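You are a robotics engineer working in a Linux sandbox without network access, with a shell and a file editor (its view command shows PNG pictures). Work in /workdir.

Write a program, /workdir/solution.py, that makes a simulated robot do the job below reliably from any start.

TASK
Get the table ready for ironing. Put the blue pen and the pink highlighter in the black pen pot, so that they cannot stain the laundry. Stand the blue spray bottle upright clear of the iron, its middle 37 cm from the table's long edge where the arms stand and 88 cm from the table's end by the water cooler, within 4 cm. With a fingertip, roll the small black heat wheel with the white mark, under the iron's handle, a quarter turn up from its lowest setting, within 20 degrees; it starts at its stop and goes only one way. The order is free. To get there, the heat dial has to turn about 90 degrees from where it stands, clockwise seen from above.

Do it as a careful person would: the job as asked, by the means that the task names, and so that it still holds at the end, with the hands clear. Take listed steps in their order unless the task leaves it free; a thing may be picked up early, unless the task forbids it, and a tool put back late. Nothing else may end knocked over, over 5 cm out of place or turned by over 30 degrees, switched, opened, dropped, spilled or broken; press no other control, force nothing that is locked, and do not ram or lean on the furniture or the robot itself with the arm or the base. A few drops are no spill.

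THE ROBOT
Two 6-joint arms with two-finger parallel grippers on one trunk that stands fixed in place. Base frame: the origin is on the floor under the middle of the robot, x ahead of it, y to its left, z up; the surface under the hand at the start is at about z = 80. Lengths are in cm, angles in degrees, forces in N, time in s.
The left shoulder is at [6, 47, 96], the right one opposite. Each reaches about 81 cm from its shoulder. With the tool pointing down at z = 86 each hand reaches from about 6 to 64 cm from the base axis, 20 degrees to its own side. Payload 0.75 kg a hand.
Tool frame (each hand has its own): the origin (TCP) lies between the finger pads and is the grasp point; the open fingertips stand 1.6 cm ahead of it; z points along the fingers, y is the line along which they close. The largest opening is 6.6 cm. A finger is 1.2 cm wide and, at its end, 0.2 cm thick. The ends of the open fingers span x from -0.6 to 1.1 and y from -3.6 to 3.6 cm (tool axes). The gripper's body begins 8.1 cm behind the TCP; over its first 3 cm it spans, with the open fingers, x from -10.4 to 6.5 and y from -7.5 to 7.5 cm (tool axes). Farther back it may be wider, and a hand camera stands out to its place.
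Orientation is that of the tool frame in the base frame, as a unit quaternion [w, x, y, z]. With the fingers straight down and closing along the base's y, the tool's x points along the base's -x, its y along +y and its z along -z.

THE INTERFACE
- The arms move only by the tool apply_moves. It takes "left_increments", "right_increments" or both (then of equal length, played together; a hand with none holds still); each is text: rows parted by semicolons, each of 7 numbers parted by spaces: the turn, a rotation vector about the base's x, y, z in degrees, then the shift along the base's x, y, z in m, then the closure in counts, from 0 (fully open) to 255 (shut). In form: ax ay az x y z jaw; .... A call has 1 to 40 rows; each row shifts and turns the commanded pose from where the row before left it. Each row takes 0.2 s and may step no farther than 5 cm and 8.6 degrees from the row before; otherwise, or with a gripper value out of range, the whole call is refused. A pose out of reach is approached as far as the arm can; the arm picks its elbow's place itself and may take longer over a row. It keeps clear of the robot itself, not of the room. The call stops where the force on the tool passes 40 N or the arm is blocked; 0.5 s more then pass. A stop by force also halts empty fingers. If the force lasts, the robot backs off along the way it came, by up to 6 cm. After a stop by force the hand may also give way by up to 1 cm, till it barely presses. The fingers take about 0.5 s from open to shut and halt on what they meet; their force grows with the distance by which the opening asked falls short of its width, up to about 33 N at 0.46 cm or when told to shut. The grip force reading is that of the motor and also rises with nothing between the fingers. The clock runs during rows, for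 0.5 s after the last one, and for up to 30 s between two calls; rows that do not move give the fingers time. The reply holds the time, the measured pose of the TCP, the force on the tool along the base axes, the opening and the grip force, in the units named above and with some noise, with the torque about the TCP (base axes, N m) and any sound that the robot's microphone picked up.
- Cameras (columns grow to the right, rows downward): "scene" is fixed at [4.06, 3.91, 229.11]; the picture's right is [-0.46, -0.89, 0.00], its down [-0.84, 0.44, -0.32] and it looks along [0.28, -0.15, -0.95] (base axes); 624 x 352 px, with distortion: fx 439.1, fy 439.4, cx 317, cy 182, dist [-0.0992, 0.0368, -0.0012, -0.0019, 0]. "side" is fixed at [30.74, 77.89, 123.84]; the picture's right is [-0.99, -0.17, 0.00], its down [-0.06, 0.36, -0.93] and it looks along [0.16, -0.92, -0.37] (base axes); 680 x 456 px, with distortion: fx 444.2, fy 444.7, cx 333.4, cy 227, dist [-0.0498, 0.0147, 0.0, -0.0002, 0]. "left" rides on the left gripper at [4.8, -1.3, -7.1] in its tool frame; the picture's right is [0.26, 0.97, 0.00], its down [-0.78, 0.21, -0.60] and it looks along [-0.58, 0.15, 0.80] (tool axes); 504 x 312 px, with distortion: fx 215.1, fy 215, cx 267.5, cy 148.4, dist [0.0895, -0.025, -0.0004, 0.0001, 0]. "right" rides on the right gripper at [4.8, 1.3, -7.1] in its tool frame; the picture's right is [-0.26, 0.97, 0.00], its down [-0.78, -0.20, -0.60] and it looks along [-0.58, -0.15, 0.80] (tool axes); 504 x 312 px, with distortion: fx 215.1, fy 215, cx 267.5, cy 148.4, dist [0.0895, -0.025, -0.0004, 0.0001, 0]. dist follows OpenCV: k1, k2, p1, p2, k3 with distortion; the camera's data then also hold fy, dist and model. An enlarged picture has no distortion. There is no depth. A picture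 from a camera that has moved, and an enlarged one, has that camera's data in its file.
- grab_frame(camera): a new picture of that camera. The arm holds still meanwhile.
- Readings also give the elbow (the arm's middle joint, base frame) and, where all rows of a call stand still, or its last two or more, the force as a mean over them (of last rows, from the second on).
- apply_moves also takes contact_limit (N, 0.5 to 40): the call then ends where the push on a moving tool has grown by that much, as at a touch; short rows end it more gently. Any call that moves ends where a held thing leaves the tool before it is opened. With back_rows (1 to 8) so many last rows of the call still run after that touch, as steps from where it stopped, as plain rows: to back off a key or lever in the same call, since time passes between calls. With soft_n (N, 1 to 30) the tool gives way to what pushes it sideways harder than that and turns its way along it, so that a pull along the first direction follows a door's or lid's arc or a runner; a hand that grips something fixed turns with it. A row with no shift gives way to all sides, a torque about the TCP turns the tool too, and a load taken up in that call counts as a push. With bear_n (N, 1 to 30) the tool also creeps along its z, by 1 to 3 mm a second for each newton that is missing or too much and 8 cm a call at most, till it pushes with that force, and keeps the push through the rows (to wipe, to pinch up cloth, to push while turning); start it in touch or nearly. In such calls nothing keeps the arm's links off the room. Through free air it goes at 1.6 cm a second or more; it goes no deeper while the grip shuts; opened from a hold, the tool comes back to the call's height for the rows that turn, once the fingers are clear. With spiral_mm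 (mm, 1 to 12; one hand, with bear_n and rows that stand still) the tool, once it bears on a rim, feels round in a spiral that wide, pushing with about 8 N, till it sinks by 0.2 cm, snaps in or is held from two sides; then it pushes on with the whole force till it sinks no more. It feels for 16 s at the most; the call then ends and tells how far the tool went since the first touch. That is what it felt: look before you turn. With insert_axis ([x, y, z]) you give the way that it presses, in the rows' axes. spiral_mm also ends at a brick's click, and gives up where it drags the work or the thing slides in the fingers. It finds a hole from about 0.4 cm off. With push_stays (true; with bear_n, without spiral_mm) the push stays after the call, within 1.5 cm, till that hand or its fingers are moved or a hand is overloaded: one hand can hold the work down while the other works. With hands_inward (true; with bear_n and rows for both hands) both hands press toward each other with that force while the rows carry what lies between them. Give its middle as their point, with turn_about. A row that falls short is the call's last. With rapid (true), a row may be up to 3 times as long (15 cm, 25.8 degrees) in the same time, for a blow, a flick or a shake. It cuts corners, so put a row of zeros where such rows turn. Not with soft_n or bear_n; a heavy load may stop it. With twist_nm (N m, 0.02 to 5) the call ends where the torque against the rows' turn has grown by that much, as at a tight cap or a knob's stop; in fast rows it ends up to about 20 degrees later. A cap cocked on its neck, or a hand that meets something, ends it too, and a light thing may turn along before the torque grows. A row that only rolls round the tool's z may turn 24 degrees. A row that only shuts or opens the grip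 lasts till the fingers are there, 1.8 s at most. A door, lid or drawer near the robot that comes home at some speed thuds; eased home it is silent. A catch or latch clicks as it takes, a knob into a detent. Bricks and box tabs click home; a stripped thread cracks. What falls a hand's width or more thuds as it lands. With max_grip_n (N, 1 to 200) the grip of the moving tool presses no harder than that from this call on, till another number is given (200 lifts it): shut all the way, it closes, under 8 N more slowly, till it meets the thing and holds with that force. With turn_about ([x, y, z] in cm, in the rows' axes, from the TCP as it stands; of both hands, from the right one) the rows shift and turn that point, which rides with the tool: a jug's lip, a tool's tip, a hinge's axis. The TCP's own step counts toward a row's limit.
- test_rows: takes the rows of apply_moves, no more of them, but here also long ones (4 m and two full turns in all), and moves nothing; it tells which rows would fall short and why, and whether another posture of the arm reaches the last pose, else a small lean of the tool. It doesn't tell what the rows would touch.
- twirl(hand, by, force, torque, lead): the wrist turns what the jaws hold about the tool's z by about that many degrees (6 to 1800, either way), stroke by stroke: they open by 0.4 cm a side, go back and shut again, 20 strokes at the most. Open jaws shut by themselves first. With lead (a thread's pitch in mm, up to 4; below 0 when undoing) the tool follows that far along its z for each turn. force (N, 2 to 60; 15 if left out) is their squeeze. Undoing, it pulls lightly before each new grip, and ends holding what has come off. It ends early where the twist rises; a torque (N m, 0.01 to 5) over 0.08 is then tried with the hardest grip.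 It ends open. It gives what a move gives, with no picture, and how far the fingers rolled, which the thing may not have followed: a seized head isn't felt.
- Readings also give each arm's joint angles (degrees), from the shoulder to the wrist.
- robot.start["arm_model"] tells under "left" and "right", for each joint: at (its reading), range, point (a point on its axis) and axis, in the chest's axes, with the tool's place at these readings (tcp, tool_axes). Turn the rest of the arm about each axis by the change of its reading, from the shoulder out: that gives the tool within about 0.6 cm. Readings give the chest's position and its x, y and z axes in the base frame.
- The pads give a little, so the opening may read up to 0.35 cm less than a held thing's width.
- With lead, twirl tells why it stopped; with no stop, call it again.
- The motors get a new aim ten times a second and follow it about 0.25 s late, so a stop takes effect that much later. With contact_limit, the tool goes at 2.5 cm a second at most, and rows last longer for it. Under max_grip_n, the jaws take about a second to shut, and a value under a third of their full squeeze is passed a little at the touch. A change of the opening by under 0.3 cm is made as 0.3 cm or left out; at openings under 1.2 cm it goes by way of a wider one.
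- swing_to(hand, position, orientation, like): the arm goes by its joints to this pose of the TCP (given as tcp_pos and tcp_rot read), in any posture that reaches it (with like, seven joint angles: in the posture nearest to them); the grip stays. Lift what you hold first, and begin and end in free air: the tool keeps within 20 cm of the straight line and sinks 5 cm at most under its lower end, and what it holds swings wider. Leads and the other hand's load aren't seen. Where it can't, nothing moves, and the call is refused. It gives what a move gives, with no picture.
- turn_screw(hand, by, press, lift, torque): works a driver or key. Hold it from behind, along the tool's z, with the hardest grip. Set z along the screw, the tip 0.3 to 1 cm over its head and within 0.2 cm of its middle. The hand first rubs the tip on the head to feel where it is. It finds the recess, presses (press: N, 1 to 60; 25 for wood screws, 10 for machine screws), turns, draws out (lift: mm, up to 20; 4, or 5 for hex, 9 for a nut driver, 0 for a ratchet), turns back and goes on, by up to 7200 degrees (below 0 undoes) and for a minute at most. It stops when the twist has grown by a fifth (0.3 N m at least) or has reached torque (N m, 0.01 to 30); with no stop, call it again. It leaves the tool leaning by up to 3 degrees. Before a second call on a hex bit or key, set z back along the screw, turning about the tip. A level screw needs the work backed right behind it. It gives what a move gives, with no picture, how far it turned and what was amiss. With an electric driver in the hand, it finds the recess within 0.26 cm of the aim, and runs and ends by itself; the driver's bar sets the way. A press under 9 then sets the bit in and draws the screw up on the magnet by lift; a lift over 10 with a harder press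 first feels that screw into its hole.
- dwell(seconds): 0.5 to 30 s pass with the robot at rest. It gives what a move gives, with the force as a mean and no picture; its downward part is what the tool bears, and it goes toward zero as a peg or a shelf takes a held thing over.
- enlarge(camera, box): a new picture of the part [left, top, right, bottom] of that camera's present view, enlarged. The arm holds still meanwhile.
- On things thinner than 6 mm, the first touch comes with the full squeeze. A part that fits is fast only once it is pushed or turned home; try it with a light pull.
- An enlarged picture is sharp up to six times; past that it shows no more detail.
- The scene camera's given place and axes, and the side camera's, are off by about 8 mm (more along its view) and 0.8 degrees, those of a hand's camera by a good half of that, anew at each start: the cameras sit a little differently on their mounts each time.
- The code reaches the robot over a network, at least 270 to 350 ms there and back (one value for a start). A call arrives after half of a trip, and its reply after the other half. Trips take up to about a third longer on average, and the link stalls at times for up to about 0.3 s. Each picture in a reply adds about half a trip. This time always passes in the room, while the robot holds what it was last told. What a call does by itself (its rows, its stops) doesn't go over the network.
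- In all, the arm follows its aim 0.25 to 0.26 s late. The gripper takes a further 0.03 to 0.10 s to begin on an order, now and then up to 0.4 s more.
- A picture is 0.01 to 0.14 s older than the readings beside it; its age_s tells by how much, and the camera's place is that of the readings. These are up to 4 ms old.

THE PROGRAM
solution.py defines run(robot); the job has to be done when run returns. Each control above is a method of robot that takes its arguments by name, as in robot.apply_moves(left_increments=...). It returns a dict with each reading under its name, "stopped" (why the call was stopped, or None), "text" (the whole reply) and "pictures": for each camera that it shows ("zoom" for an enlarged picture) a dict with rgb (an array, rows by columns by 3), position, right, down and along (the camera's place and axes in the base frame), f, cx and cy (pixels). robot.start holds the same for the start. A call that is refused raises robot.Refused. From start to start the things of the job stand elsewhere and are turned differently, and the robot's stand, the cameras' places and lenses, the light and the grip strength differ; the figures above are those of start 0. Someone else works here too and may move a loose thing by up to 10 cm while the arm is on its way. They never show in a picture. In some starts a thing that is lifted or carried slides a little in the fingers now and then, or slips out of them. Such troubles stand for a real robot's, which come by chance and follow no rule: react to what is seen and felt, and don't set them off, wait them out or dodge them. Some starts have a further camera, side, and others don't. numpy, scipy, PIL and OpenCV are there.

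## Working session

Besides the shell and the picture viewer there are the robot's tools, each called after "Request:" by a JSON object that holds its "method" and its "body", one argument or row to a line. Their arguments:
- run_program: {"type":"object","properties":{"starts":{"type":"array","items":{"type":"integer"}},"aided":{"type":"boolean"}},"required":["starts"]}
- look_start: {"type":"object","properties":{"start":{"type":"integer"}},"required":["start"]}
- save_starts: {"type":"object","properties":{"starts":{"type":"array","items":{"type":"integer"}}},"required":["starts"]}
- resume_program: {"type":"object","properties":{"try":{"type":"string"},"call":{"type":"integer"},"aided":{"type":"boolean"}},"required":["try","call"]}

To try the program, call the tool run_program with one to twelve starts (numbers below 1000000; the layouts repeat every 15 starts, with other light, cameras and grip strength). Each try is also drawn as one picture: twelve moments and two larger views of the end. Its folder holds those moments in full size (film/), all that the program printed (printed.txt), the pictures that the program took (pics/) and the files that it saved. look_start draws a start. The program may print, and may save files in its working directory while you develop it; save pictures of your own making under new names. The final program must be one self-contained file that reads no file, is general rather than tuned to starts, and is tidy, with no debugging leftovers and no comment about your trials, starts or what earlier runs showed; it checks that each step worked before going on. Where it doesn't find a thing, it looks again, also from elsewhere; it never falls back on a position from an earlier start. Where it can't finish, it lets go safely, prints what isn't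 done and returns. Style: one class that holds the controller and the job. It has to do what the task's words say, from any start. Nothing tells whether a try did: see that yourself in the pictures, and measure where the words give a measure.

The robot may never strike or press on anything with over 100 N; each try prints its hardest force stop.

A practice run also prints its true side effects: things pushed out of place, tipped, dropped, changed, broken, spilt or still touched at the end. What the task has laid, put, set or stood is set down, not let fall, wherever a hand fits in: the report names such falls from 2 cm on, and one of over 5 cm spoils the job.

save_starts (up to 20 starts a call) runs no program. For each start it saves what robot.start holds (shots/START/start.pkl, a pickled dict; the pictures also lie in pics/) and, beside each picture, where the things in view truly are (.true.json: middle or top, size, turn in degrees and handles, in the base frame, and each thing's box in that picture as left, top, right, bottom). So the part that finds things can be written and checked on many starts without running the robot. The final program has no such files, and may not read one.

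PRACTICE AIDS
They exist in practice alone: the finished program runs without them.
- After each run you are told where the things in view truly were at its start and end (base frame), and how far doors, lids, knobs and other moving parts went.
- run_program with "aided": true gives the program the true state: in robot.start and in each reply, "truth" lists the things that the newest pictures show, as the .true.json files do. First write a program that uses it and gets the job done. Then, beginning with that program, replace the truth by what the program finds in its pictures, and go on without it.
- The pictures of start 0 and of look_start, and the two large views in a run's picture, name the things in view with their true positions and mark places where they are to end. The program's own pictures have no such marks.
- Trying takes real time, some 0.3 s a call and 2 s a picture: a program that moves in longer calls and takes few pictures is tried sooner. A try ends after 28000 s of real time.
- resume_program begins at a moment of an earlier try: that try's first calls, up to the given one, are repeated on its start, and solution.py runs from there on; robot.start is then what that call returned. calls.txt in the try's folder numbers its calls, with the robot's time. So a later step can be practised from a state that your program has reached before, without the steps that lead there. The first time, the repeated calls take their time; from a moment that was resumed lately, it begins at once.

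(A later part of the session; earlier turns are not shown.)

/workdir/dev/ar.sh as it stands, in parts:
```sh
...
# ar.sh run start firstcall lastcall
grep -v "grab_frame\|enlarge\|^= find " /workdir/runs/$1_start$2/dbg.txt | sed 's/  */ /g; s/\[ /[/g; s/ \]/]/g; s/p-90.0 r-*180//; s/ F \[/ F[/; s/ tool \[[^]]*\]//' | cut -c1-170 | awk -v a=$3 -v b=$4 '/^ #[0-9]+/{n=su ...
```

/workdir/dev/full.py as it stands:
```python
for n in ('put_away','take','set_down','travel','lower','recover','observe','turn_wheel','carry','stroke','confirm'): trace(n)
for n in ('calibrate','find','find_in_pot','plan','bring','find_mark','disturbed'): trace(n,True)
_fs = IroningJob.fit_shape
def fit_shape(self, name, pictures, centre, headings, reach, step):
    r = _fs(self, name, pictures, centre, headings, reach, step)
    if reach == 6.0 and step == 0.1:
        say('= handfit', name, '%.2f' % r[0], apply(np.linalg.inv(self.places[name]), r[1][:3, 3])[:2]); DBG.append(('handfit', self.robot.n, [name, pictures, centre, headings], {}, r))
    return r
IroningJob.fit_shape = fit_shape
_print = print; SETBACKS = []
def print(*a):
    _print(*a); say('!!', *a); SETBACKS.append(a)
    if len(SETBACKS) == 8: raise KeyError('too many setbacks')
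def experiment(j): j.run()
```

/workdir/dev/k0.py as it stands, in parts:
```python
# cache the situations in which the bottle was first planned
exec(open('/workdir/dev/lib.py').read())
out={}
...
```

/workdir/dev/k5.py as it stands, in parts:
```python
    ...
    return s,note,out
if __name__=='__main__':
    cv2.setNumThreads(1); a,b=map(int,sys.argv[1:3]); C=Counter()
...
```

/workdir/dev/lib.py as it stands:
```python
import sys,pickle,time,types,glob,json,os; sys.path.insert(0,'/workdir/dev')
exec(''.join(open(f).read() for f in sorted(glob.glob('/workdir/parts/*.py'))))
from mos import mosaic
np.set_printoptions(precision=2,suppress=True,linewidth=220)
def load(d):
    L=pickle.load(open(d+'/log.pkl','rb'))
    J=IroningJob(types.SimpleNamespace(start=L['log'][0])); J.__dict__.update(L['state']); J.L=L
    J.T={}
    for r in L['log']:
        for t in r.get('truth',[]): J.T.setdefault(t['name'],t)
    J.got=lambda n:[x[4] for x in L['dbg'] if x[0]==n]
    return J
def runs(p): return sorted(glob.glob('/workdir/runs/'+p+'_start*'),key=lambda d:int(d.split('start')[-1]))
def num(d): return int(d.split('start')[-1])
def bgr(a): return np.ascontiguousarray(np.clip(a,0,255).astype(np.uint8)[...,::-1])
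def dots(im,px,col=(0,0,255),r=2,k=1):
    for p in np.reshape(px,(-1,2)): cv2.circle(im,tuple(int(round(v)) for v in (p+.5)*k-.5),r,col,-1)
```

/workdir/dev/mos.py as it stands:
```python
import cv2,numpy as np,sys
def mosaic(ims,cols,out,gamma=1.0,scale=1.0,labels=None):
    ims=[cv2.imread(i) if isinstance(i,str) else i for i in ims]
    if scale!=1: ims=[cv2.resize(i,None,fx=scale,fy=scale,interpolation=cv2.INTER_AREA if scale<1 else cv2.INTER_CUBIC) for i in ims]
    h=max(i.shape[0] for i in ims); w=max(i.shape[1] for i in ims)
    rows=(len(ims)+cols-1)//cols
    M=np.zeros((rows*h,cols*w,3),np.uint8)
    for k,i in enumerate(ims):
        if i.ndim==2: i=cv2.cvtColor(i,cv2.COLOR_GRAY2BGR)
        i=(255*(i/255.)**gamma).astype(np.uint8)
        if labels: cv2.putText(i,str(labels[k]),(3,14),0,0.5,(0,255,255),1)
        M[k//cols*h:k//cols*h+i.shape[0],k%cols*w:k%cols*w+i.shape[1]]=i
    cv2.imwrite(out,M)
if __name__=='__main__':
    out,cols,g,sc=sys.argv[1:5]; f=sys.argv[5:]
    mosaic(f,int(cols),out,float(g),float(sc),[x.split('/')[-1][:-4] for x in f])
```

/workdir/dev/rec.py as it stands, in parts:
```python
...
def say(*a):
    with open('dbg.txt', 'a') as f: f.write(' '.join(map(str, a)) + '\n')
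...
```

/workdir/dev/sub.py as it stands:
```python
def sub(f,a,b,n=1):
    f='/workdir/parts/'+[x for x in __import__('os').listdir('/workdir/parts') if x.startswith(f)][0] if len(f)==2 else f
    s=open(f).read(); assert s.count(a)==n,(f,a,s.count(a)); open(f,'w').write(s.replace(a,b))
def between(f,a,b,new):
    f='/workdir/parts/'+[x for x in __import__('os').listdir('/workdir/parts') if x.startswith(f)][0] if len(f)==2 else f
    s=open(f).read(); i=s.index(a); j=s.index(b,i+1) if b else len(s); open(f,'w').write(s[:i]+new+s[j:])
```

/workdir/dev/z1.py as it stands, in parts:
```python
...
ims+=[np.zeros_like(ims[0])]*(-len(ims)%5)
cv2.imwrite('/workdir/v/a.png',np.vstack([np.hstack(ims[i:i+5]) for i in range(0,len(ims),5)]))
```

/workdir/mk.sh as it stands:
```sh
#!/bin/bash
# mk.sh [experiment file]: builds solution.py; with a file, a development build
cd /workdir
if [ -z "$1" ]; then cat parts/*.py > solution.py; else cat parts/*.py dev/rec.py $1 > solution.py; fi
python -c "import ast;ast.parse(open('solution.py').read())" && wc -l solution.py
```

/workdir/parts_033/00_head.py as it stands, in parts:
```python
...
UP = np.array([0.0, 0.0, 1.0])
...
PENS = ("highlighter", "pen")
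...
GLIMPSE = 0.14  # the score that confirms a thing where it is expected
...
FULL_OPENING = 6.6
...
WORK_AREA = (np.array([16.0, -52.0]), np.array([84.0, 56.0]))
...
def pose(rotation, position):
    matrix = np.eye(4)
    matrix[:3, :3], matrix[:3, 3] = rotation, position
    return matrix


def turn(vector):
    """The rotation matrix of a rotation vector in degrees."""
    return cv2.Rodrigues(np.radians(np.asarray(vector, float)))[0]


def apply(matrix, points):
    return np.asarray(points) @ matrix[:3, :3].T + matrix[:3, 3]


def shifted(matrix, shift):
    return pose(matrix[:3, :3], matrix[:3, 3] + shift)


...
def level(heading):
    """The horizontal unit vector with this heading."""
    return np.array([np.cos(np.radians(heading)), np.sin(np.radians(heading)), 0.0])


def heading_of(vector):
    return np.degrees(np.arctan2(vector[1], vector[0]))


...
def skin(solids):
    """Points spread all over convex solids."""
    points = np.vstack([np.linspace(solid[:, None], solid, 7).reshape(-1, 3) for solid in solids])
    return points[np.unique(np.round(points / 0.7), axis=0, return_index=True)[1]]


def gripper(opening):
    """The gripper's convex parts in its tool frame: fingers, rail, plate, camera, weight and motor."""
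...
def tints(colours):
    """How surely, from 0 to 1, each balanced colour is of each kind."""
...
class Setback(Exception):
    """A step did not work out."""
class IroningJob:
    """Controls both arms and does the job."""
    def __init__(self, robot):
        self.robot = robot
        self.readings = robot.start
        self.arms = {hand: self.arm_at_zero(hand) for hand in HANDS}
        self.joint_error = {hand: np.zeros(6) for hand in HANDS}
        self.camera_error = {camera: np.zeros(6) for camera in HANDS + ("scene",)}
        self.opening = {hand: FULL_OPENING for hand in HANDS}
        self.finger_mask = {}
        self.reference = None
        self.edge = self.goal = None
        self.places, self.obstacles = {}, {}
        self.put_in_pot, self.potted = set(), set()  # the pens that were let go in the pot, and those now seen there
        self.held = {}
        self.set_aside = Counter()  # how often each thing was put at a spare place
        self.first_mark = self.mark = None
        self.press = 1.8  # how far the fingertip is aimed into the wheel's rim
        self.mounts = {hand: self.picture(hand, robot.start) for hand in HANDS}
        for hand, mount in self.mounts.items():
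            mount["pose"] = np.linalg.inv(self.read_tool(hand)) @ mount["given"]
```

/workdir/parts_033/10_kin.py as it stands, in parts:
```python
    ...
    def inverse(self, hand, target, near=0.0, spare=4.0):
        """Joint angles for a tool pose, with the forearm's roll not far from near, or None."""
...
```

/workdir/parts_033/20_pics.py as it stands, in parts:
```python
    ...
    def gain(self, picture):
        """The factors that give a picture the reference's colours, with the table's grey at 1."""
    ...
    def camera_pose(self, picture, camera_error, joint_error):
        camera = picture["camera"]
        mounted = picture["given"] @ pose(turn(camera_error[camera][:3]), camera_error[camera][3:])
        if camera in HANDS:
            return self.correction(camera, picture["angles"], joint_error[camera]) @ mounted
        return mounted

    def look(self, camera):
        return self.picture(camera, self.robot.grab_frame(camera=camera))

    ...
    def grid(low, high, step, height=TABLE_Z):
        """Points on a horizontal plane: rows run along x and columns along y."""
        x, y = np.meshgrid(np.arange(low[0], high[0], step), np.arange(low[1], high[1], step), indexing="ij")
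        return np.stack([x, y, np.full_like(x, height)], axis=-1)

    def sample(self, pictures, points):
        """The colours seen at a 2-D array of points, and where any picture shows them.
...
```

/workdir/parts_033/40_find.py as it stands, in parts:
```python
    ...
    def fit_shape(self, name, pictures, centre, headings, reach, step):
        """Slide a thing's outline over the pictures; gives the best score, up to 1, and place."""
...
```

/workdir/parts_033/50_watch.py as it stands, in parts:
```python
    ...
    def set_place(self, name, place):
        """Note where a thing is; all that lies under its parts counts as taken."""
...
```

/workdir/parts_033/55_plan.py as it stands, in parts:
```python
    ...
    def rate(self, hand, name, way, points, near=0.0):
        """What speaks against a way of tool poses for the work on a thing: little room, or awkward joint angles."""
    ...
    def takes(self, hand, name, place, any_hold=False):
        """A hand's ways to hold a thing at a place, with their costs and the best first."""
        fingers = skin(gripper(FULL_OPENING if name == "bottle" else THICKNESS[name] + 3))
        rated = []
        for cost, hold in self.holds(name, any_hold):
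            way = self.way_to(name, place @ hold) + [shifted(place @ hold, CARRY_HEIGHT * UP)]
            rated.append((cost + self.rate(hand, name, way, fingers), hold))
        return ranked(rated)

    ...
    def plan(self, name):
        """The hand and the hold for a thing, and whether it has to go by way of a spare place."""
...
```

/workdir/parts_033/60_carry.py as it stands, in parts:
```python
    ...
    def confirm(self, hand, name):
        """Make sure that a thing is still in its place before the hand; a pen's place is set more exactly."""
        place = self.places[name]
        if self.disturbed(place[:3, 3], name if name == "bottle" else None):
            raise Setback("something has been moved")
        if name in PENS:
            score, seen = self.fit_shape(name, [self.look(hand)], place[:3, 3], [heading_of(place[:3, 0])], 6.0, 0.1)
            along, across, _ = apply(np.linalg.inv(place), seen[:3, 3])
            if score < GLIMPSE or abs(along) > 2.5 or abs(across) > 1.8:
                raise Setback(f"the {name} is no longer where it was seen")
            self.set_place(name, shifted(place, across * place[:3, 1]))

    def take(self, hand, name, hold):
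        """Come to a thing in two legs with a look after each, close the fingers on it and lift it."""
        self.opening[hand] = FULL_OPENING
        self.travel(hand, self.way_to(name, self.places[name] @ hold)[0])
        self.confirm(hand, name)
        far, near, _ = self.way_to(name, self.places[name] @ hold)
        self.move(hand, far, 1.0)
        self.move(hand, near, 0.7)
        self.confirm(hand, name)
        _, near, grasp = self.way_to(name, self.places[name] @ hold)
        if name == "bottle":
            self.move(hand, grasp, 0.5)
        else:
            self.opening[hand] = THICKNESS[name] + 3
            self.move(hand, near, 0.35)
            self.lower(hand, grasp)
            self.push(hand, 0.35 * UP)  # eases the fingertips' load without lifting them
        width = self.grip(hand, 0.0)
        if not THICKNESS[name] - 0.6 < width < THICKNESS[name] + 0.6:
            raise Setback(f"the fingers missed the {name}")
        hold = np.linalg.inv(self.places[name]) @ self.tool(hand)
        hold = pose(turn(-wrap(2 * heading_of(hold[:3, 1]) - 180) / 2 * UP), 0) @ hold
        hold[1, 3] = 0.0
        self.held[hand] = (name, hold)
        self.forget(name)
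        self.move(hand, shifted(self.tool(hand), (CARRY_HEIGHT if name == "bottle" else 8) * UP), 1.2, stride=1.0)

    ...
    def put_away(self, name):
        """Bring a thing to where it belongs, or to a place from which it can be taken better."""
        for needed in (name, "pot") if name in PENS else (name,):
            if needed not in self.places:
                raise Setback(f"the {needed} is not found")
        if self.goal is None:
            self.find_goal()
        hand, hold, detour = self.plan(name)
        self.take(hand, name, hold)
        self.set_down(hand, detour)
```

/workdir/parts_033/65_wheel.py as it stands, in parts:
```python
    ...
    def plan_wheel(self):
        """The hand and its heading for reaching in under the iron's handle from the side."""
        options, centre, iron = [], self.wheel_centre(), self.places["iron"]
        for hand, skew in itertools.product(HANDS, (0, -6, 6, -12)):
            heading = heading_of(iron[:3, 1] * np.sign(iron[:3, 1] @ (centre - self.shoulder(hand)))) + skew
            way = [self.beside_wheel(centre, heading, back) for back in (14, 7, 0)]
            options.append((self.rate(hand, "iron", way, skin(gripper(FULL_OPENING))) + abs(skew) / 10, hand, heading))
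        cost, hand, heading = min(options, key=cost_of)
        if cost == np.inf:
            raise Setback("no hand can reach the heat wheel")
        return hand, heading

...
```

```bash
cd /workdir; for s in 20010 20021 20023; do echo $s; grep -h "handfit\|^= plan\|^!!\|moved hi" runs/034_start$s/dbg.txt | sed 's/  */ /g' | cut -c1-130; done; cat runs/033_start20010/pics/150_left.json; grep -h handfit runs/02[6-9]_*/dbg.txt runs/03[0-2]_*/dbg.txt | awk '{print $3,$4}' | sort -k1,1 -k2,2n | awk '{c[$1]++; if(c[$1]<=25) printf "%s:%s ",substr($1,1,1),$2} END{for(k in c) print k,c[k]}'
```

```text
20010
= plan bottle -> [left, <0.30 0.00 17.10 h-164 p22.0 r-0>, False] 1.7s
= plan highlighter -> [right, <2.42 -0.00 1.62 h180 p70.0 r180>, True] 2.3s
= handfit highlighter 0.71 [0.4 0. ]
= handfit highlighter 0.59 [0.7 0. ]
 * moved highlighter [ 34.7 -4.1 80.9 -15. 0. 0. ] -> [ 34.6 -4.5 80.8 -14. 18. 0. ]
= plan highlighter -> [left, <4.90 -0.00 1.56 h180 p60.0 r180>, False] 0.3s
= handfit highlighter 0.64 [ 0.15 -0.17]
 * moved highlighter [ 34.6 -4.5 80.8 -14. 18. 0. ] -> [ 39.3 -1.5 80.8 9. 162. 0. ]
!! Setback: something has been moved
= plan highlighter -> [left, <4.90 -0.00 1.56 h180 p60.0 r180>, False] 0.2s
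= handfit highlighter 0.63 [ 0.27 -0.24]
= handfit highlighter 0.44 [ 0.3 -0.05]
 * moved highlighter [ 39.3 -1.5 80.8 9. 162. 0. ] -> [ 39.4 -1.2 80.8 8. 160. 0. ]
 * moved highlighter [ 44.9 15.8 86.5 175. 98. 0. ] -> [ 46. 16.5 86.3 -164. 102. 0. ]
= plan pen -> [left, <-4.82 0.00 1.62 h0 p70.0 r180>, False] 0.3s
= handfit pen 0.56 [-0.14 -0.03]
= handfit pen 0.45 [-1.17 0.01]
 * moved highlighter [ 46. 16.5 86.3 -164. 102. 0. ] -> [ 44.8 15.9 85.9 -174. 116. 0. ]
!! The table is ready for ironing.
20021
= plan bottle -> [left, <0.30 0.00 17.10 h-164 p15.0 r-0>, False] 1.8s
= plan highlighter -> [right, <-4.62 0.00 1.62 h0 p70.0 r180>, False] 0.2s
= handfit highlighter 0.78 [-0.45 -0.04]
= handfit highlighter 0.63 [-0.22 -0.02]
 * moved highlighter [ 34. -20.4 80.8 111. 0. 0. ] -> [ 33.7 -20.6 80.9 112. 3. 0. ]
!! Setback: the highlighter slipped out of the fingers
= plan highlighter -> [right, <-4.62 0.00 1.62 h0 p70.0 r180>, False] 0.2s
= handfit highlighter 0.76 [-0.57 -0.1 ]
= handfit highlighter 0.63 [ 0. -0.]
 * moved highlighter [ 33.1 -21.2 80.9 111. 0. 0. ] -> [ 32.8 -21.4 80.9 112. 0. 0. ]
 * moved highlighter [49. 9.7 86.5 75. 86. 0. ] -> [ 48.6 9.2 86.5 -167. 92. 0. ]
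 * moved highlighter [ 48.6 9.2 86.5 -167. 92. 0. ] -> [ 47.6 7.7 86.4 -134. 107. 0. ]
= plan pen -> [left, <-4.82 0.00 1.62 h0 p70.0 r180>, False] 0.2s
= handfit pen 0.58 [-0.1 -0.01]
= handfit pen 0.51 [0. 0.]
 * moved highlighter [ 47.7 7.6 86.4 -133. 107. 0. ] -> [ 47.8 7.5 86.4 -129. 107. 0. ]
!! The table is ready for ironing.
20023
= plan bottle -> [left, <0.30 0.00 17.10 h-164 p15.0 r-0>, False] 1.5s
= plan highlighter -> [right, <-4.62 0.00 1.62 h0 p70.0 r180>, False] 0.1s
= handfit highlighter 0.67 [-1.74 0.1 ]
= handfit highlighter 0.55 [-0.09 0.05]
!! Setback: the highlighter slipped out of the fingers
= plan highlighter -> [right, <-4.62 0.00 1.62 h0 p70.0 r180>, False] 0.1s
= handfit highlighter 0.64 [0.13 0.05]
= handfit highlighter 0.53 [0.36 0.05]
 * moved highlighter [45.4 10.6 86.5 75. 84. 0. ] -> [45.7 11.7 86.4 72. 74. 0. ]
= plan pen -> [left, <-4.82 0.00 1.62 h0 p70.0 r180>, False] 0.4s
= handfit pen 0.62 [-0.36 0.06]
= handfit pen 0.49 [-0.21 -0.08]
!! The table is ready for ironing.
{"position": [31.75, -0.64, 93.01], "right": [-0.0057, -0.9942, 0.1069], "down": [-0.9858, 0.0234, 0.1659], "along": [-0.1674, -0.1044, -0.9803], "f": 215.1, "cx": 267.5, "cy": 148.4, "fy": 215.0, "dist": [0.0895, -0.025, -0.0004, 0.0001, 0], "model": "radial", "age_s": 0.027}h:0.04 h:0.20 h:0.22 h:0.27 h:0.35 h:0.42 h:0.42 h:0.43 h:0.43 h:0.44 h:0.45 h:0.45 h:0.46 h:0.46 h:0.47 h:0.47 h:0.47 h:0.47 h:0.48 h:0.48 h:0.48 h:0.49 h:0.49 h:0.49 h:0.49 p:0.26 p:0.26 p:0.28 p:0.29 p:0.29 p:0.29 p:0.29 p:0.29 p:0.30 p:0.30 p:0.30 p:0.31 p:0.31 p:0.32 p:0.33 p:0.33 p:0.34 p:0.34 p:0.35 p:0.35 p:0.35 p:0.35 p:0.35 p:0.36 p:0.36 pen 151
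highlighter 232
```

```bash
cd /workdir; export OMP_NUM_THREADS=1 OPENBLAS_NUM_THREADS=1; cat > dev/h1.py <<'EOF'
exec(open('/workdir/dev/lib.py').read())
from PIL import Image
J=load('/workdir/runs/034_start20010')
H=[x for x in J.L['dbg'] if x[0]=='handfit']; ref=H[2][2][1][0]
print('gain far',ref['gain'],ref['angles'])
def pic(n):
    g=json.load(open(f'/workdir/runs/033_start20010/pics/{n}_left.json')); axes=np.stack([g['right'],g['down'],g['along']],1)
    p=dict(ref,rgb=np.array(Image.open(f'/workdir/runs/033_start20010/pics/{n}_left.png').convert('RGB')),given=pose(Rotation.from_matrix(axes).as_matrix(),g['position']))
    p['angles']=J.inverse('left',p['given']@np.linalg.inv(J.mounts['left']['pose']),near=ref['angles'][3])
    p['pose']=J.camera_pose(p,J.camera_error,J.joint_error); p['gain']=np.ones(3); p['gain']=J.gain(p); return p
if __name__=='__main__':
  P=pose(turn(166*UP),[34.8,-3.9,80]); out=[]
  for n in (146,150,168,172,310,314):
    p=pic(n); s,seen=J.fit_shape('highlighter',[p],P[:3,3],[166],6.,.1)
    pts=J.grid(*WORK_AREA,0.7); both=J.sample([p],pts)[1]&J.sample([J.reference],pts)[1]
    print(n,'gain',p['gain']*255,'n',both.sum(),'score %.2f'%s,apply(np.linalg.inv(P),seen[:3,3]))
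    out.append(np.hstack([bgr(p['rgb']*p['gain']*170),bgr(np.repeat(tints(p['rgb']*p['gain'])['pink'][...,None],3,2)*255)]))
  cv2.imwrite('/workdir/v/a.png',np.vstack(out[:2]))
EOF
python dev/h1.py
```

```text
gain far [0.01 0.01 0.01] [  72.1   32.8   75.9  -26.7   60.5 -110.5]
146 gain [1.47 1.55 1.77] n 1245 score 0.67 [0.17 0.15 0.  ]
150 gain [1.57 1.67 1.9 ] n 645 score 0.43 [ 2.89 -0.    0.  ]
168 gain [1.65 1.75 1.99] n 1205 score 0.63 [0.17 0.15 0.  ]
172 gain [1.61 1.71 1.95] n 636 score 0.43 [2.98 0.02 0.  ]
310 gain [1.45 1.54 1.75] n 1228 score 0.66 [0.17 0.15 0.  ]
314 gain [1.51 1.6  1.83] n 684 score 0.45 [2.67 0.05 0.  ]
```

View /workdir/v/a.png

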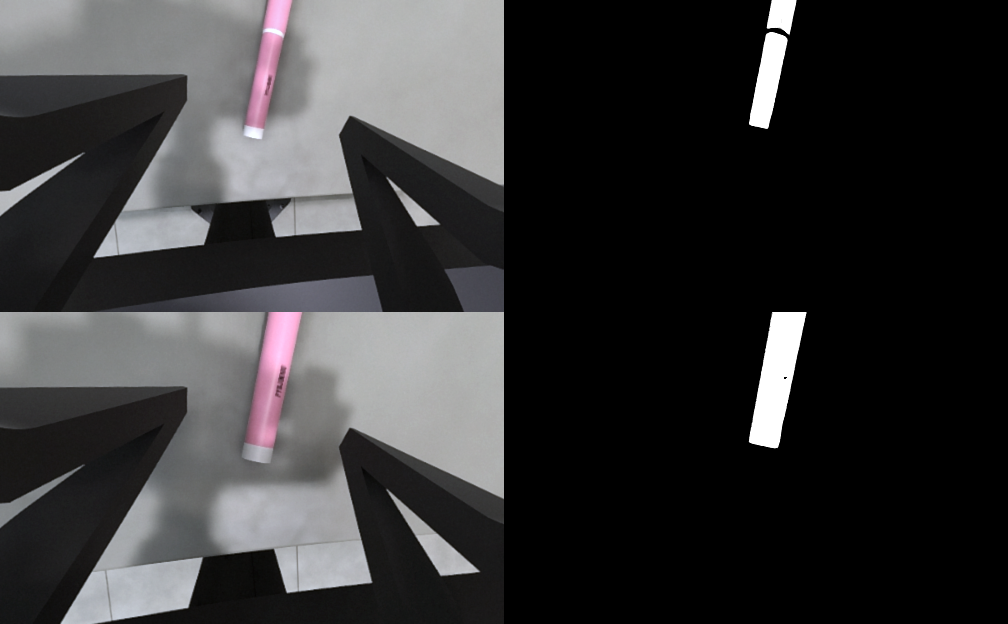

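```bash
cd /workdir; export OMP_NUM_THREADS=1 OPENBLAS_NUM_THREADS=1; cat > dev/h2.py <<'EOF'
exec(open('/workdir/dev/h1.py').read().split("if __name__")[0])
from multiprocessing import Pool
def both(J,name,pics,c,hd):
    here,p1=J.fit_shape(name,pics,c,hd,1.6,.1); best,p2=J.fit_shape(name,pics,c,hd,6.,.1)
    inv=np.linalg.inv(pose(turn(hd[0]*UP),c)); return here,best,apply(inv,p1[:3,3])[:2],apply(inv,p2[:3,3])[:2]
def one(d):
    try: J=load(d)
    except Exception as e: return []
    out=[]; rng=np.random.default_rng(num(d))
    for x in J.L['dbg']:
        if x[0]=='handfit':
            name,pics,c,hd=x[2]; r=both(J,name,pics,c,hd); near=pics[0]['pose'][2,3]<96.5
            sh=[]
            tool=pics[0]['pose']@np.linalg.inv(J.mounts[pics[0]['camera']]['pose']); ax=level(hd[0]); away=np.sign((c-tool[:3,3])@ax)
            for s in (4*away*ax,-4*away*ax,3*level(hd[0]+90)):   # believed place is displaced
                a,b,_,_=both(J,name,pics,c+s,hd); sh.append(a<GLIMPSE or b>a+.1)
            out.append((d[-14:],x[1],name,near,*r,sh))
    return out
if __name__=='__main__':
    cv2.setNumThreads(1)
    for n in (150,172,314): print(n,both(J,'highlighter',[pic(n)],np.array([34.8,-3.9,80]),[166]))
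    ds=[d for p in ('026','027','029','030','031','032','034') for d in runs(p)]
    with Pool(2) as P: R=[r for o in P.map(one,ds) for r in o]
    pickle.dump(R,open('/workdir/v/h2.pkl','wb')); print(len(R))
    for r in R:
        if r[4]<.25 or r[5]-r[4]>.02 or abs(r[7][0])>1.6: print(r[:4],'here %.2f best %.2f'%r[4:6],r[6],r[7])
    for name in PENS:
        for near in (False,True):
            k=[r[8] for r in R if r[2]==name and r[3]==near]; print(name,'near' if near else 'far',len(k),'caught (pen came toward hand, went away, sideways)',np.mean(k,axis=0))
EOF
time timeout 570 python dev/h2.py
```

```text
gain far [0.01 0.01 0.01] [  72.1   32.8   75.9  -26.7   60.5 -110.5]
150 (np.float32(0.42621207), np.float32(0.43035623), array([0.17, 0.15]), array([ 2.89, -0.  ]))
172 (np.float32(0.4222587), np.float32(0.42891526), array([0.17, 0.15]), array([2.98, 0.02]))
314 (np.float32(0.4418311), np.float32(0.4517072), array([0.17, 0.15]), array([2.67, 0.05]))
402
('ns/026_start58', 87, 'highlighter', np.False_) here 0.68 best 0.68 [-1.79  0.01] [-1.79  0.01]
('ns/026_start62', 94, 'highlighter', np.True_) here -0.01 best 0.27 [-1.93  1.18] [-1.73 -5.66]
('ns/026_start63', 95, 'highlighter', np.True_) here 0.46 best 0.70 [ 1.51 -0.96] [ 5.53 -0.98]
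('ns/027_start68', 127, 'highlighter', np.False_) here 0.65 best 0.65 [ 0.1  -0.01] [-2.01 -0.04]
('ns/027_start68', 131, 'highlighter', np.True_) here 0.51 best 0.79 [-1.67 -0.77] [-5.58 -0.76]
('ns/027_start71', 90, 'highlighter', np.False_) here 0.63 best 0.63 [-1.71  0.01] [-1.71  0.01]
('ns/027_start74', 113, 'highlighter', np.True_) here -0.00 best 0.04 [ 2.26 -0.12] [-2.39 -5.11]
('ns/027_start79', 95, 'highlighter', np.True_) here 0.03 best 0.61 [-0.81  2.11] [5.11 2.87]
('ns/029_start83', 129, 'highlighter', np.False_) here 0.65 best 0.65 [-1.61 -0.07] [-1.61 -0.07]
('ns/029_start85', 90, 'highlighter', np.True_) here 0.01 best 0.20 [2.22 0.41] [-0.61  5.64]
('ns/029_start86', 104, 'highlighter', np.False_) here 0.65 best 0.65 [-1.74 -0.08] [-1.74 -0.08]
('ns/029_start88', 134, 'highlighter', np.False_) here 0.66 best 0.66 [-1.61  0.15] [-1.61  0.15]
('/029_start7011', 96, 'highlighter', np.True_) here 0.48 best 0.77 [ 1.21 -1.83] [ 5.74 -1.79]
('ns/030_start86', 77, 'highlighter', np.False_) here 0.64 best 0.64 [-1.74 -0.08] [-1.74 -0.08]
('ns/030_start91', 125, 'highlighter', np.True_) here -0.01 best 0.48 [-2.24  0.3 ] [4.58 3.89]
('s/030_start101', 91, 'highlighter', np.False_) here 0.65 best 0.65 [-0.19  0.07] [-1.8   0.05]
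('ns/031_start86', 77, 'highlighter', np.False_) here 0.64 best 0.64 [-1.65 -0.12] [-1.65 -0.12]
('s/031_start111', 118, 'highlighter', np.True_) here 0.00 best 0.22 [ 1.93 -1.18] [0.26 4.9 ]
('/031_start7011', 157, 'highlighter', np.True_) here 0.00 best 0.35 [ 1.73 -1.23] [-4.62 -6.46]
('034_start20023', 92, 'highlighter', np.False_) here 0.67 best 0.67 [-1.74  0.1 ] [-1.74  0.1 ]
highlighter far 125 caught (pen came toward hand, went away, sideways) [1.   0.47 1.  ]
highlighter near 120 caught (pen came toward hand, went away, sideways) [1.   0.18 0.98]
pen far 81 caught (pen came toward hand, went away, sideways) [0.99 0.99 1.  ]
pen near 76 caught (pen came toward hand, went away, sideways) [0.99 0.67 1.  ]
real	0m27.962s
user	0m37.800s
sys	0m9.056s
```

```bash
cd /workdir; export OMP_NUM_THREADS=1 OPENBLAS_NUM_THREADS=1; python - <<'EOF'
exec(open('/workdir/dev/sub.py').read())
between('60','        if name in PENS:\n            score, seen = self.fit_shape','    def take(self','''        if name in PENS:
            view, centre, headings = [self.look(hand)], place[:3, 3], [heading_of(place[:3, 0])]
            here, seen = self.fit_shape(name, view, centre, headings, 1.6, 0.1)
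            elsewhere, _ = self.fit_shape(name, view, centre, headings, 6.0, 0.1)
            if here < max(GLIMPSE, elsewhere - 0.1):
                raise Setback(f"the {name} is no longer where it was seen")
            across = place[:3, 1]
            self.set_place(name, shifted(place, (seen[:3, 3] - centre) @ across * across))

''')
sub('00',"        self.set_aside = Counter()  # how often each thing was put at a spare place\n",
"""        self.set_aside = Counter()  # how often each thing was put at a spare place
        self.tried = Counter()  # how often each approach was begun; after two, another one is preferred
""")
sub('55',"            rated.append((cost + self.rate(hand, name, way, fingers), hold))\n",
"            rated.append((cost + self.rate(hand, name, way, fingers) + self.tried[hand, hold.tobytes()] // 2, hold))\n")
sub('60',"        hand, hold, detour = self.plan(name)\n","        hand, hold, detour = self.plan(name)\n        self.tried[hand, hold.tobytes()] += 1\n")
sub('65','''            options.append((self.rate(hand, "iron", way, skin(gripper(FULL_OPENING))) + abs(skew) / 10, hand, heading))
        cost, hand, heading = min(options, key=cost_of)
        if cost == np.inf:
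            raise Setback("no hand can reach the heat wheel")
''','''            cost = self.rate(hand, "iron", way, skin(gripper(FULL_OPENING))) + abs(skew) / 10
            options.append((cost + self.tried[hand, skew] // 2, hand, skew, heading))
        cost, hand, skew, heading = min(options, key=cost_of)
        if cost == np.inf:
            raise Setback("no hand can reach the heat wheel")
        self.tried[hand, skew] += 1
''')
EOF
sed -n 1,22p parts/60_carry.py; ./mk.sh dev/full.py; awk 'length>120{print FILENAME": "FNR}' parts/*.py; cat dev/rec.py | head -90
```

```text
    # --------------------------------------------------------- moving a thing

    def confirm(self, hand, name):
        """Make sure that a thing is still in its place before the hand; a pen's place is set more exactly."""
        place = self.places[name]
        if self.disturbed(place[:3, 3], name if name == "bottle" else None):
            raise Setback("something has been moved")
        if name in PENS:
            view, centre, headings = [self.look(hand)], place[:3, 3], [heading_of(place[:3, 0])]
            here, seen = self.fit_shape(name, view, centre, headings, 1.6, 0.1)
            elsewhere, _ = self.fit_shape(name, view, centre, headings, 6.0, 0.1)
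            if here < max(GLIMPSE, elsewhere - 0.1):
                raise Setback(f"the {name} is no longer where it was seen")
            across = place[:3, 1]
            self.set_place(name, shifted(place, (seen[:3, 3] - centre) @ across * across))

    def take(self, hand, name, hold):
        """Come to a thing in two legs with a look after each, close the fingers on it and lift it."""
        self.opening[hand] = FULL_OPENING
        self.travel(hand, self.way_to(name, self.places[name] @ hold)[0])
        self.confirm(hand, name)
1446 solution.py


# ======================= development recorder =======================
import pickle, time, traceback
np.set_printoptions(precision=2, suppress=True, linewidth=220)
DBG = []
def say(*a):
    with open('dbg.txt', 'a') as f: f.write(' '.join(map(str, a)) + '\n')
def brief(v):
    if isinstance(v, np.ndarray) and v.shape == (4, 4):
        z = v[:3, 2]; h = heading_of(z) if abs(z[2]) < .9998 else heading_of(-v[:3, 0]); p = np.degrees(np.arcsin(np.clip(-z[2], -1, 1)))
        r = heading_of((aim(h, p).T @ v[:3, :3])[:, 0])
        return '<%.2f %.2f %.2f h%.0f p%.1f r%.0f>' % (*v[:3, 3], h, p, r)
    if isinstance(v, np.ndarray): return str(v) if v.size <= 12 else 'arr%s' % (v.shape,)
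    if isinstance(v, dict): return 'pic:' + v['camera'] if 'rgb' in v else '{' + ', '.join('%s:%s' % (k, brief(x)) for k, x in v.items()) + '}'
    if isinstance(v, (list, tuple)): return '[' + ', '.join(brief(x) for x in v[:5]) + (' ..%d' % len(v) if len(v) > 5 else '') + ']'
    if isinstance(v, float): return '%.2f' % v
    return str(v)[:60]
NAMES = {'pen': 'pen', 'highlighter': 'highlighter', 'pen pot': 'pot', 'blue spray bottle': 'bottle', 'heat dial': 'wheel', 'black iron': 'iron', 'trigger': 'trigger'}
class Rec:
    def __init__(s, robot): s.r = robot; s.start = robot.start; s.Refused = robot.Refused; s.log = [dict(robot.start, call='start', args={})]; s.job = None; s.n = 0; s.truth = {}; s.first = {}
    def __getattr__(s, name):
        def f(**kw):
            r = getattr(s.r, name)(**kw); s.n += 1
            d = dict(r, call=name, args=kw); d['pictures'] = {c: {k: v for k, v in p.items()} for c, p in r.get('pictures', {}).items()}
            s.log.append(d)
            if name == 'apply_moves':
                for h in HANDS:
                    if h + '_increments' in kw:
                        j = s.job; old = j.readings; j.readings = r; T = j.tool(h); j.readings = old
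                        say('      #%d t%.0f %s rows%d' % (s.n, r['time'], h[0], kw[h + '_increments'].count(';') + 1), brief(T), 'F', np.round(r[h + '_wrist_force']).astype(int), 'w', r[h + '_gripper_width'], round(r[h + '_grasp_force']), 'q', np.round(r[h + '_joint angles'])[JOINTS].astype(int), ('STOP ' + str(r['stopped'])[25:75]) if r['stopped'] else '', r.get('sound', r.get('sounds', '')))
            else: say('      #%d' % s.n, name, kw)
            for t in r.get('truth', []):
                n = NAMES.get(t['name'])
                if not n: continue
                v = np.r_[t['centre'], t.get('yaw', 0) / 10, t.get('tilt', 0) / 10, t.get('now', 0) / 10]; old = s.truth.get(n); s.truth[n] = v
                if old is None: s.first[n] = v; continue
                held = [h for h in HANDS if s.job.held.get(h, (0,))[0] == n]
                if held and name == 'apply_moves':
                    j = s.job; o = j.readings; j.readings = r; T = j.tool(held[0]); j.readings = o; P = T @ np.linalg.inv(j.held[held[0]][1])
                    c = apply(P, [0, 0, 6.9 if n == 'bottle' else THICKNESS[n] / 2])
                    say('        ~ in hand', n, v[:3], 'off', v[:3] - c, 'tool', (v[:3] - c) @ T[:3, :3], 'yaw', v[3] * 10, 'tilt', v[4] * 10, 'exp %.0f' % np.degrees(np.arccos(P[2, 2]) if n == 'bottle' else np.arcsin(abs(P[2, 0]))))
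                elif not held and n != 'trigger' and np.abs(v - old).max() > 0.25: say('        * moved', n, old * [1, 1, 1, 10, 10, 10], '->', v * [1, 1, 1, 10, 10, 10])
            return r
        return f
TRACE = {}
def trace(name, keep=False):
    inner = getattr(IroningJob, name, None)
    if inner is None: return
    def f(self, *a, **k):
        t = time.process_time()
        if not keep: say('>', name, *[brief(x) for x in a], brief(k) if k else '')
        r = inner(self, *a, **k)
        if keep:
            say('=', name, *[brief(x) for x in a], '->', brief(r), '%.1fs' % (time.process_time() - t)); DBG.append((name, self.robot.n, [x for x in a if not callable(x)], k, r))
        return r
    setattr(IroningJob, name, f)
def run(robot):
    rec = Rec(robot); job = IroningJob(rec); rec.job = job
    try: experiment(job)
    except Exception: say(traceback.format_exc()); print(traceback.format_exc()[-200:])
    finally: pickle.dump(dict(log=rec.log, dbg=DBG, state={k: v for k, v in job.__dict__.items() if k != 'robot'}), open('log.pkl', 'wb'))
```

```bash
cd /workdir; cat dev/full.py > dev/alt.py; cat >> dev/alt.py <<'EOF'
_plan, _pw = IroningJob.plan, IroningJob.plan_wheel
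def plan(self, name):
    for _ in range(1 + int(self.robot.start['left_tcp_pos'][0] * 100) % 2):
        hand, hold, _d = _plan(self, name); self.tried[hand, hold.tobytes()] += 2
    return _plan(self, name)
def plan_wheel(self):
    for _ in range(2 + 2 * (int(self.robot.start['left_tcp_pos'][0] * 100) % 2)): _pw(self)
    r = _pw(self); say('= plan_wheel', r, [(k, v) for k, v in self.tried.items() if isinstance(k[1], int)]); return r
IroningJob.plan, IroningJob.plan_wheel = plan, plan_wheel
EOF
./mk.sh dev/alt.py
```

```text
1455 solution.py
```

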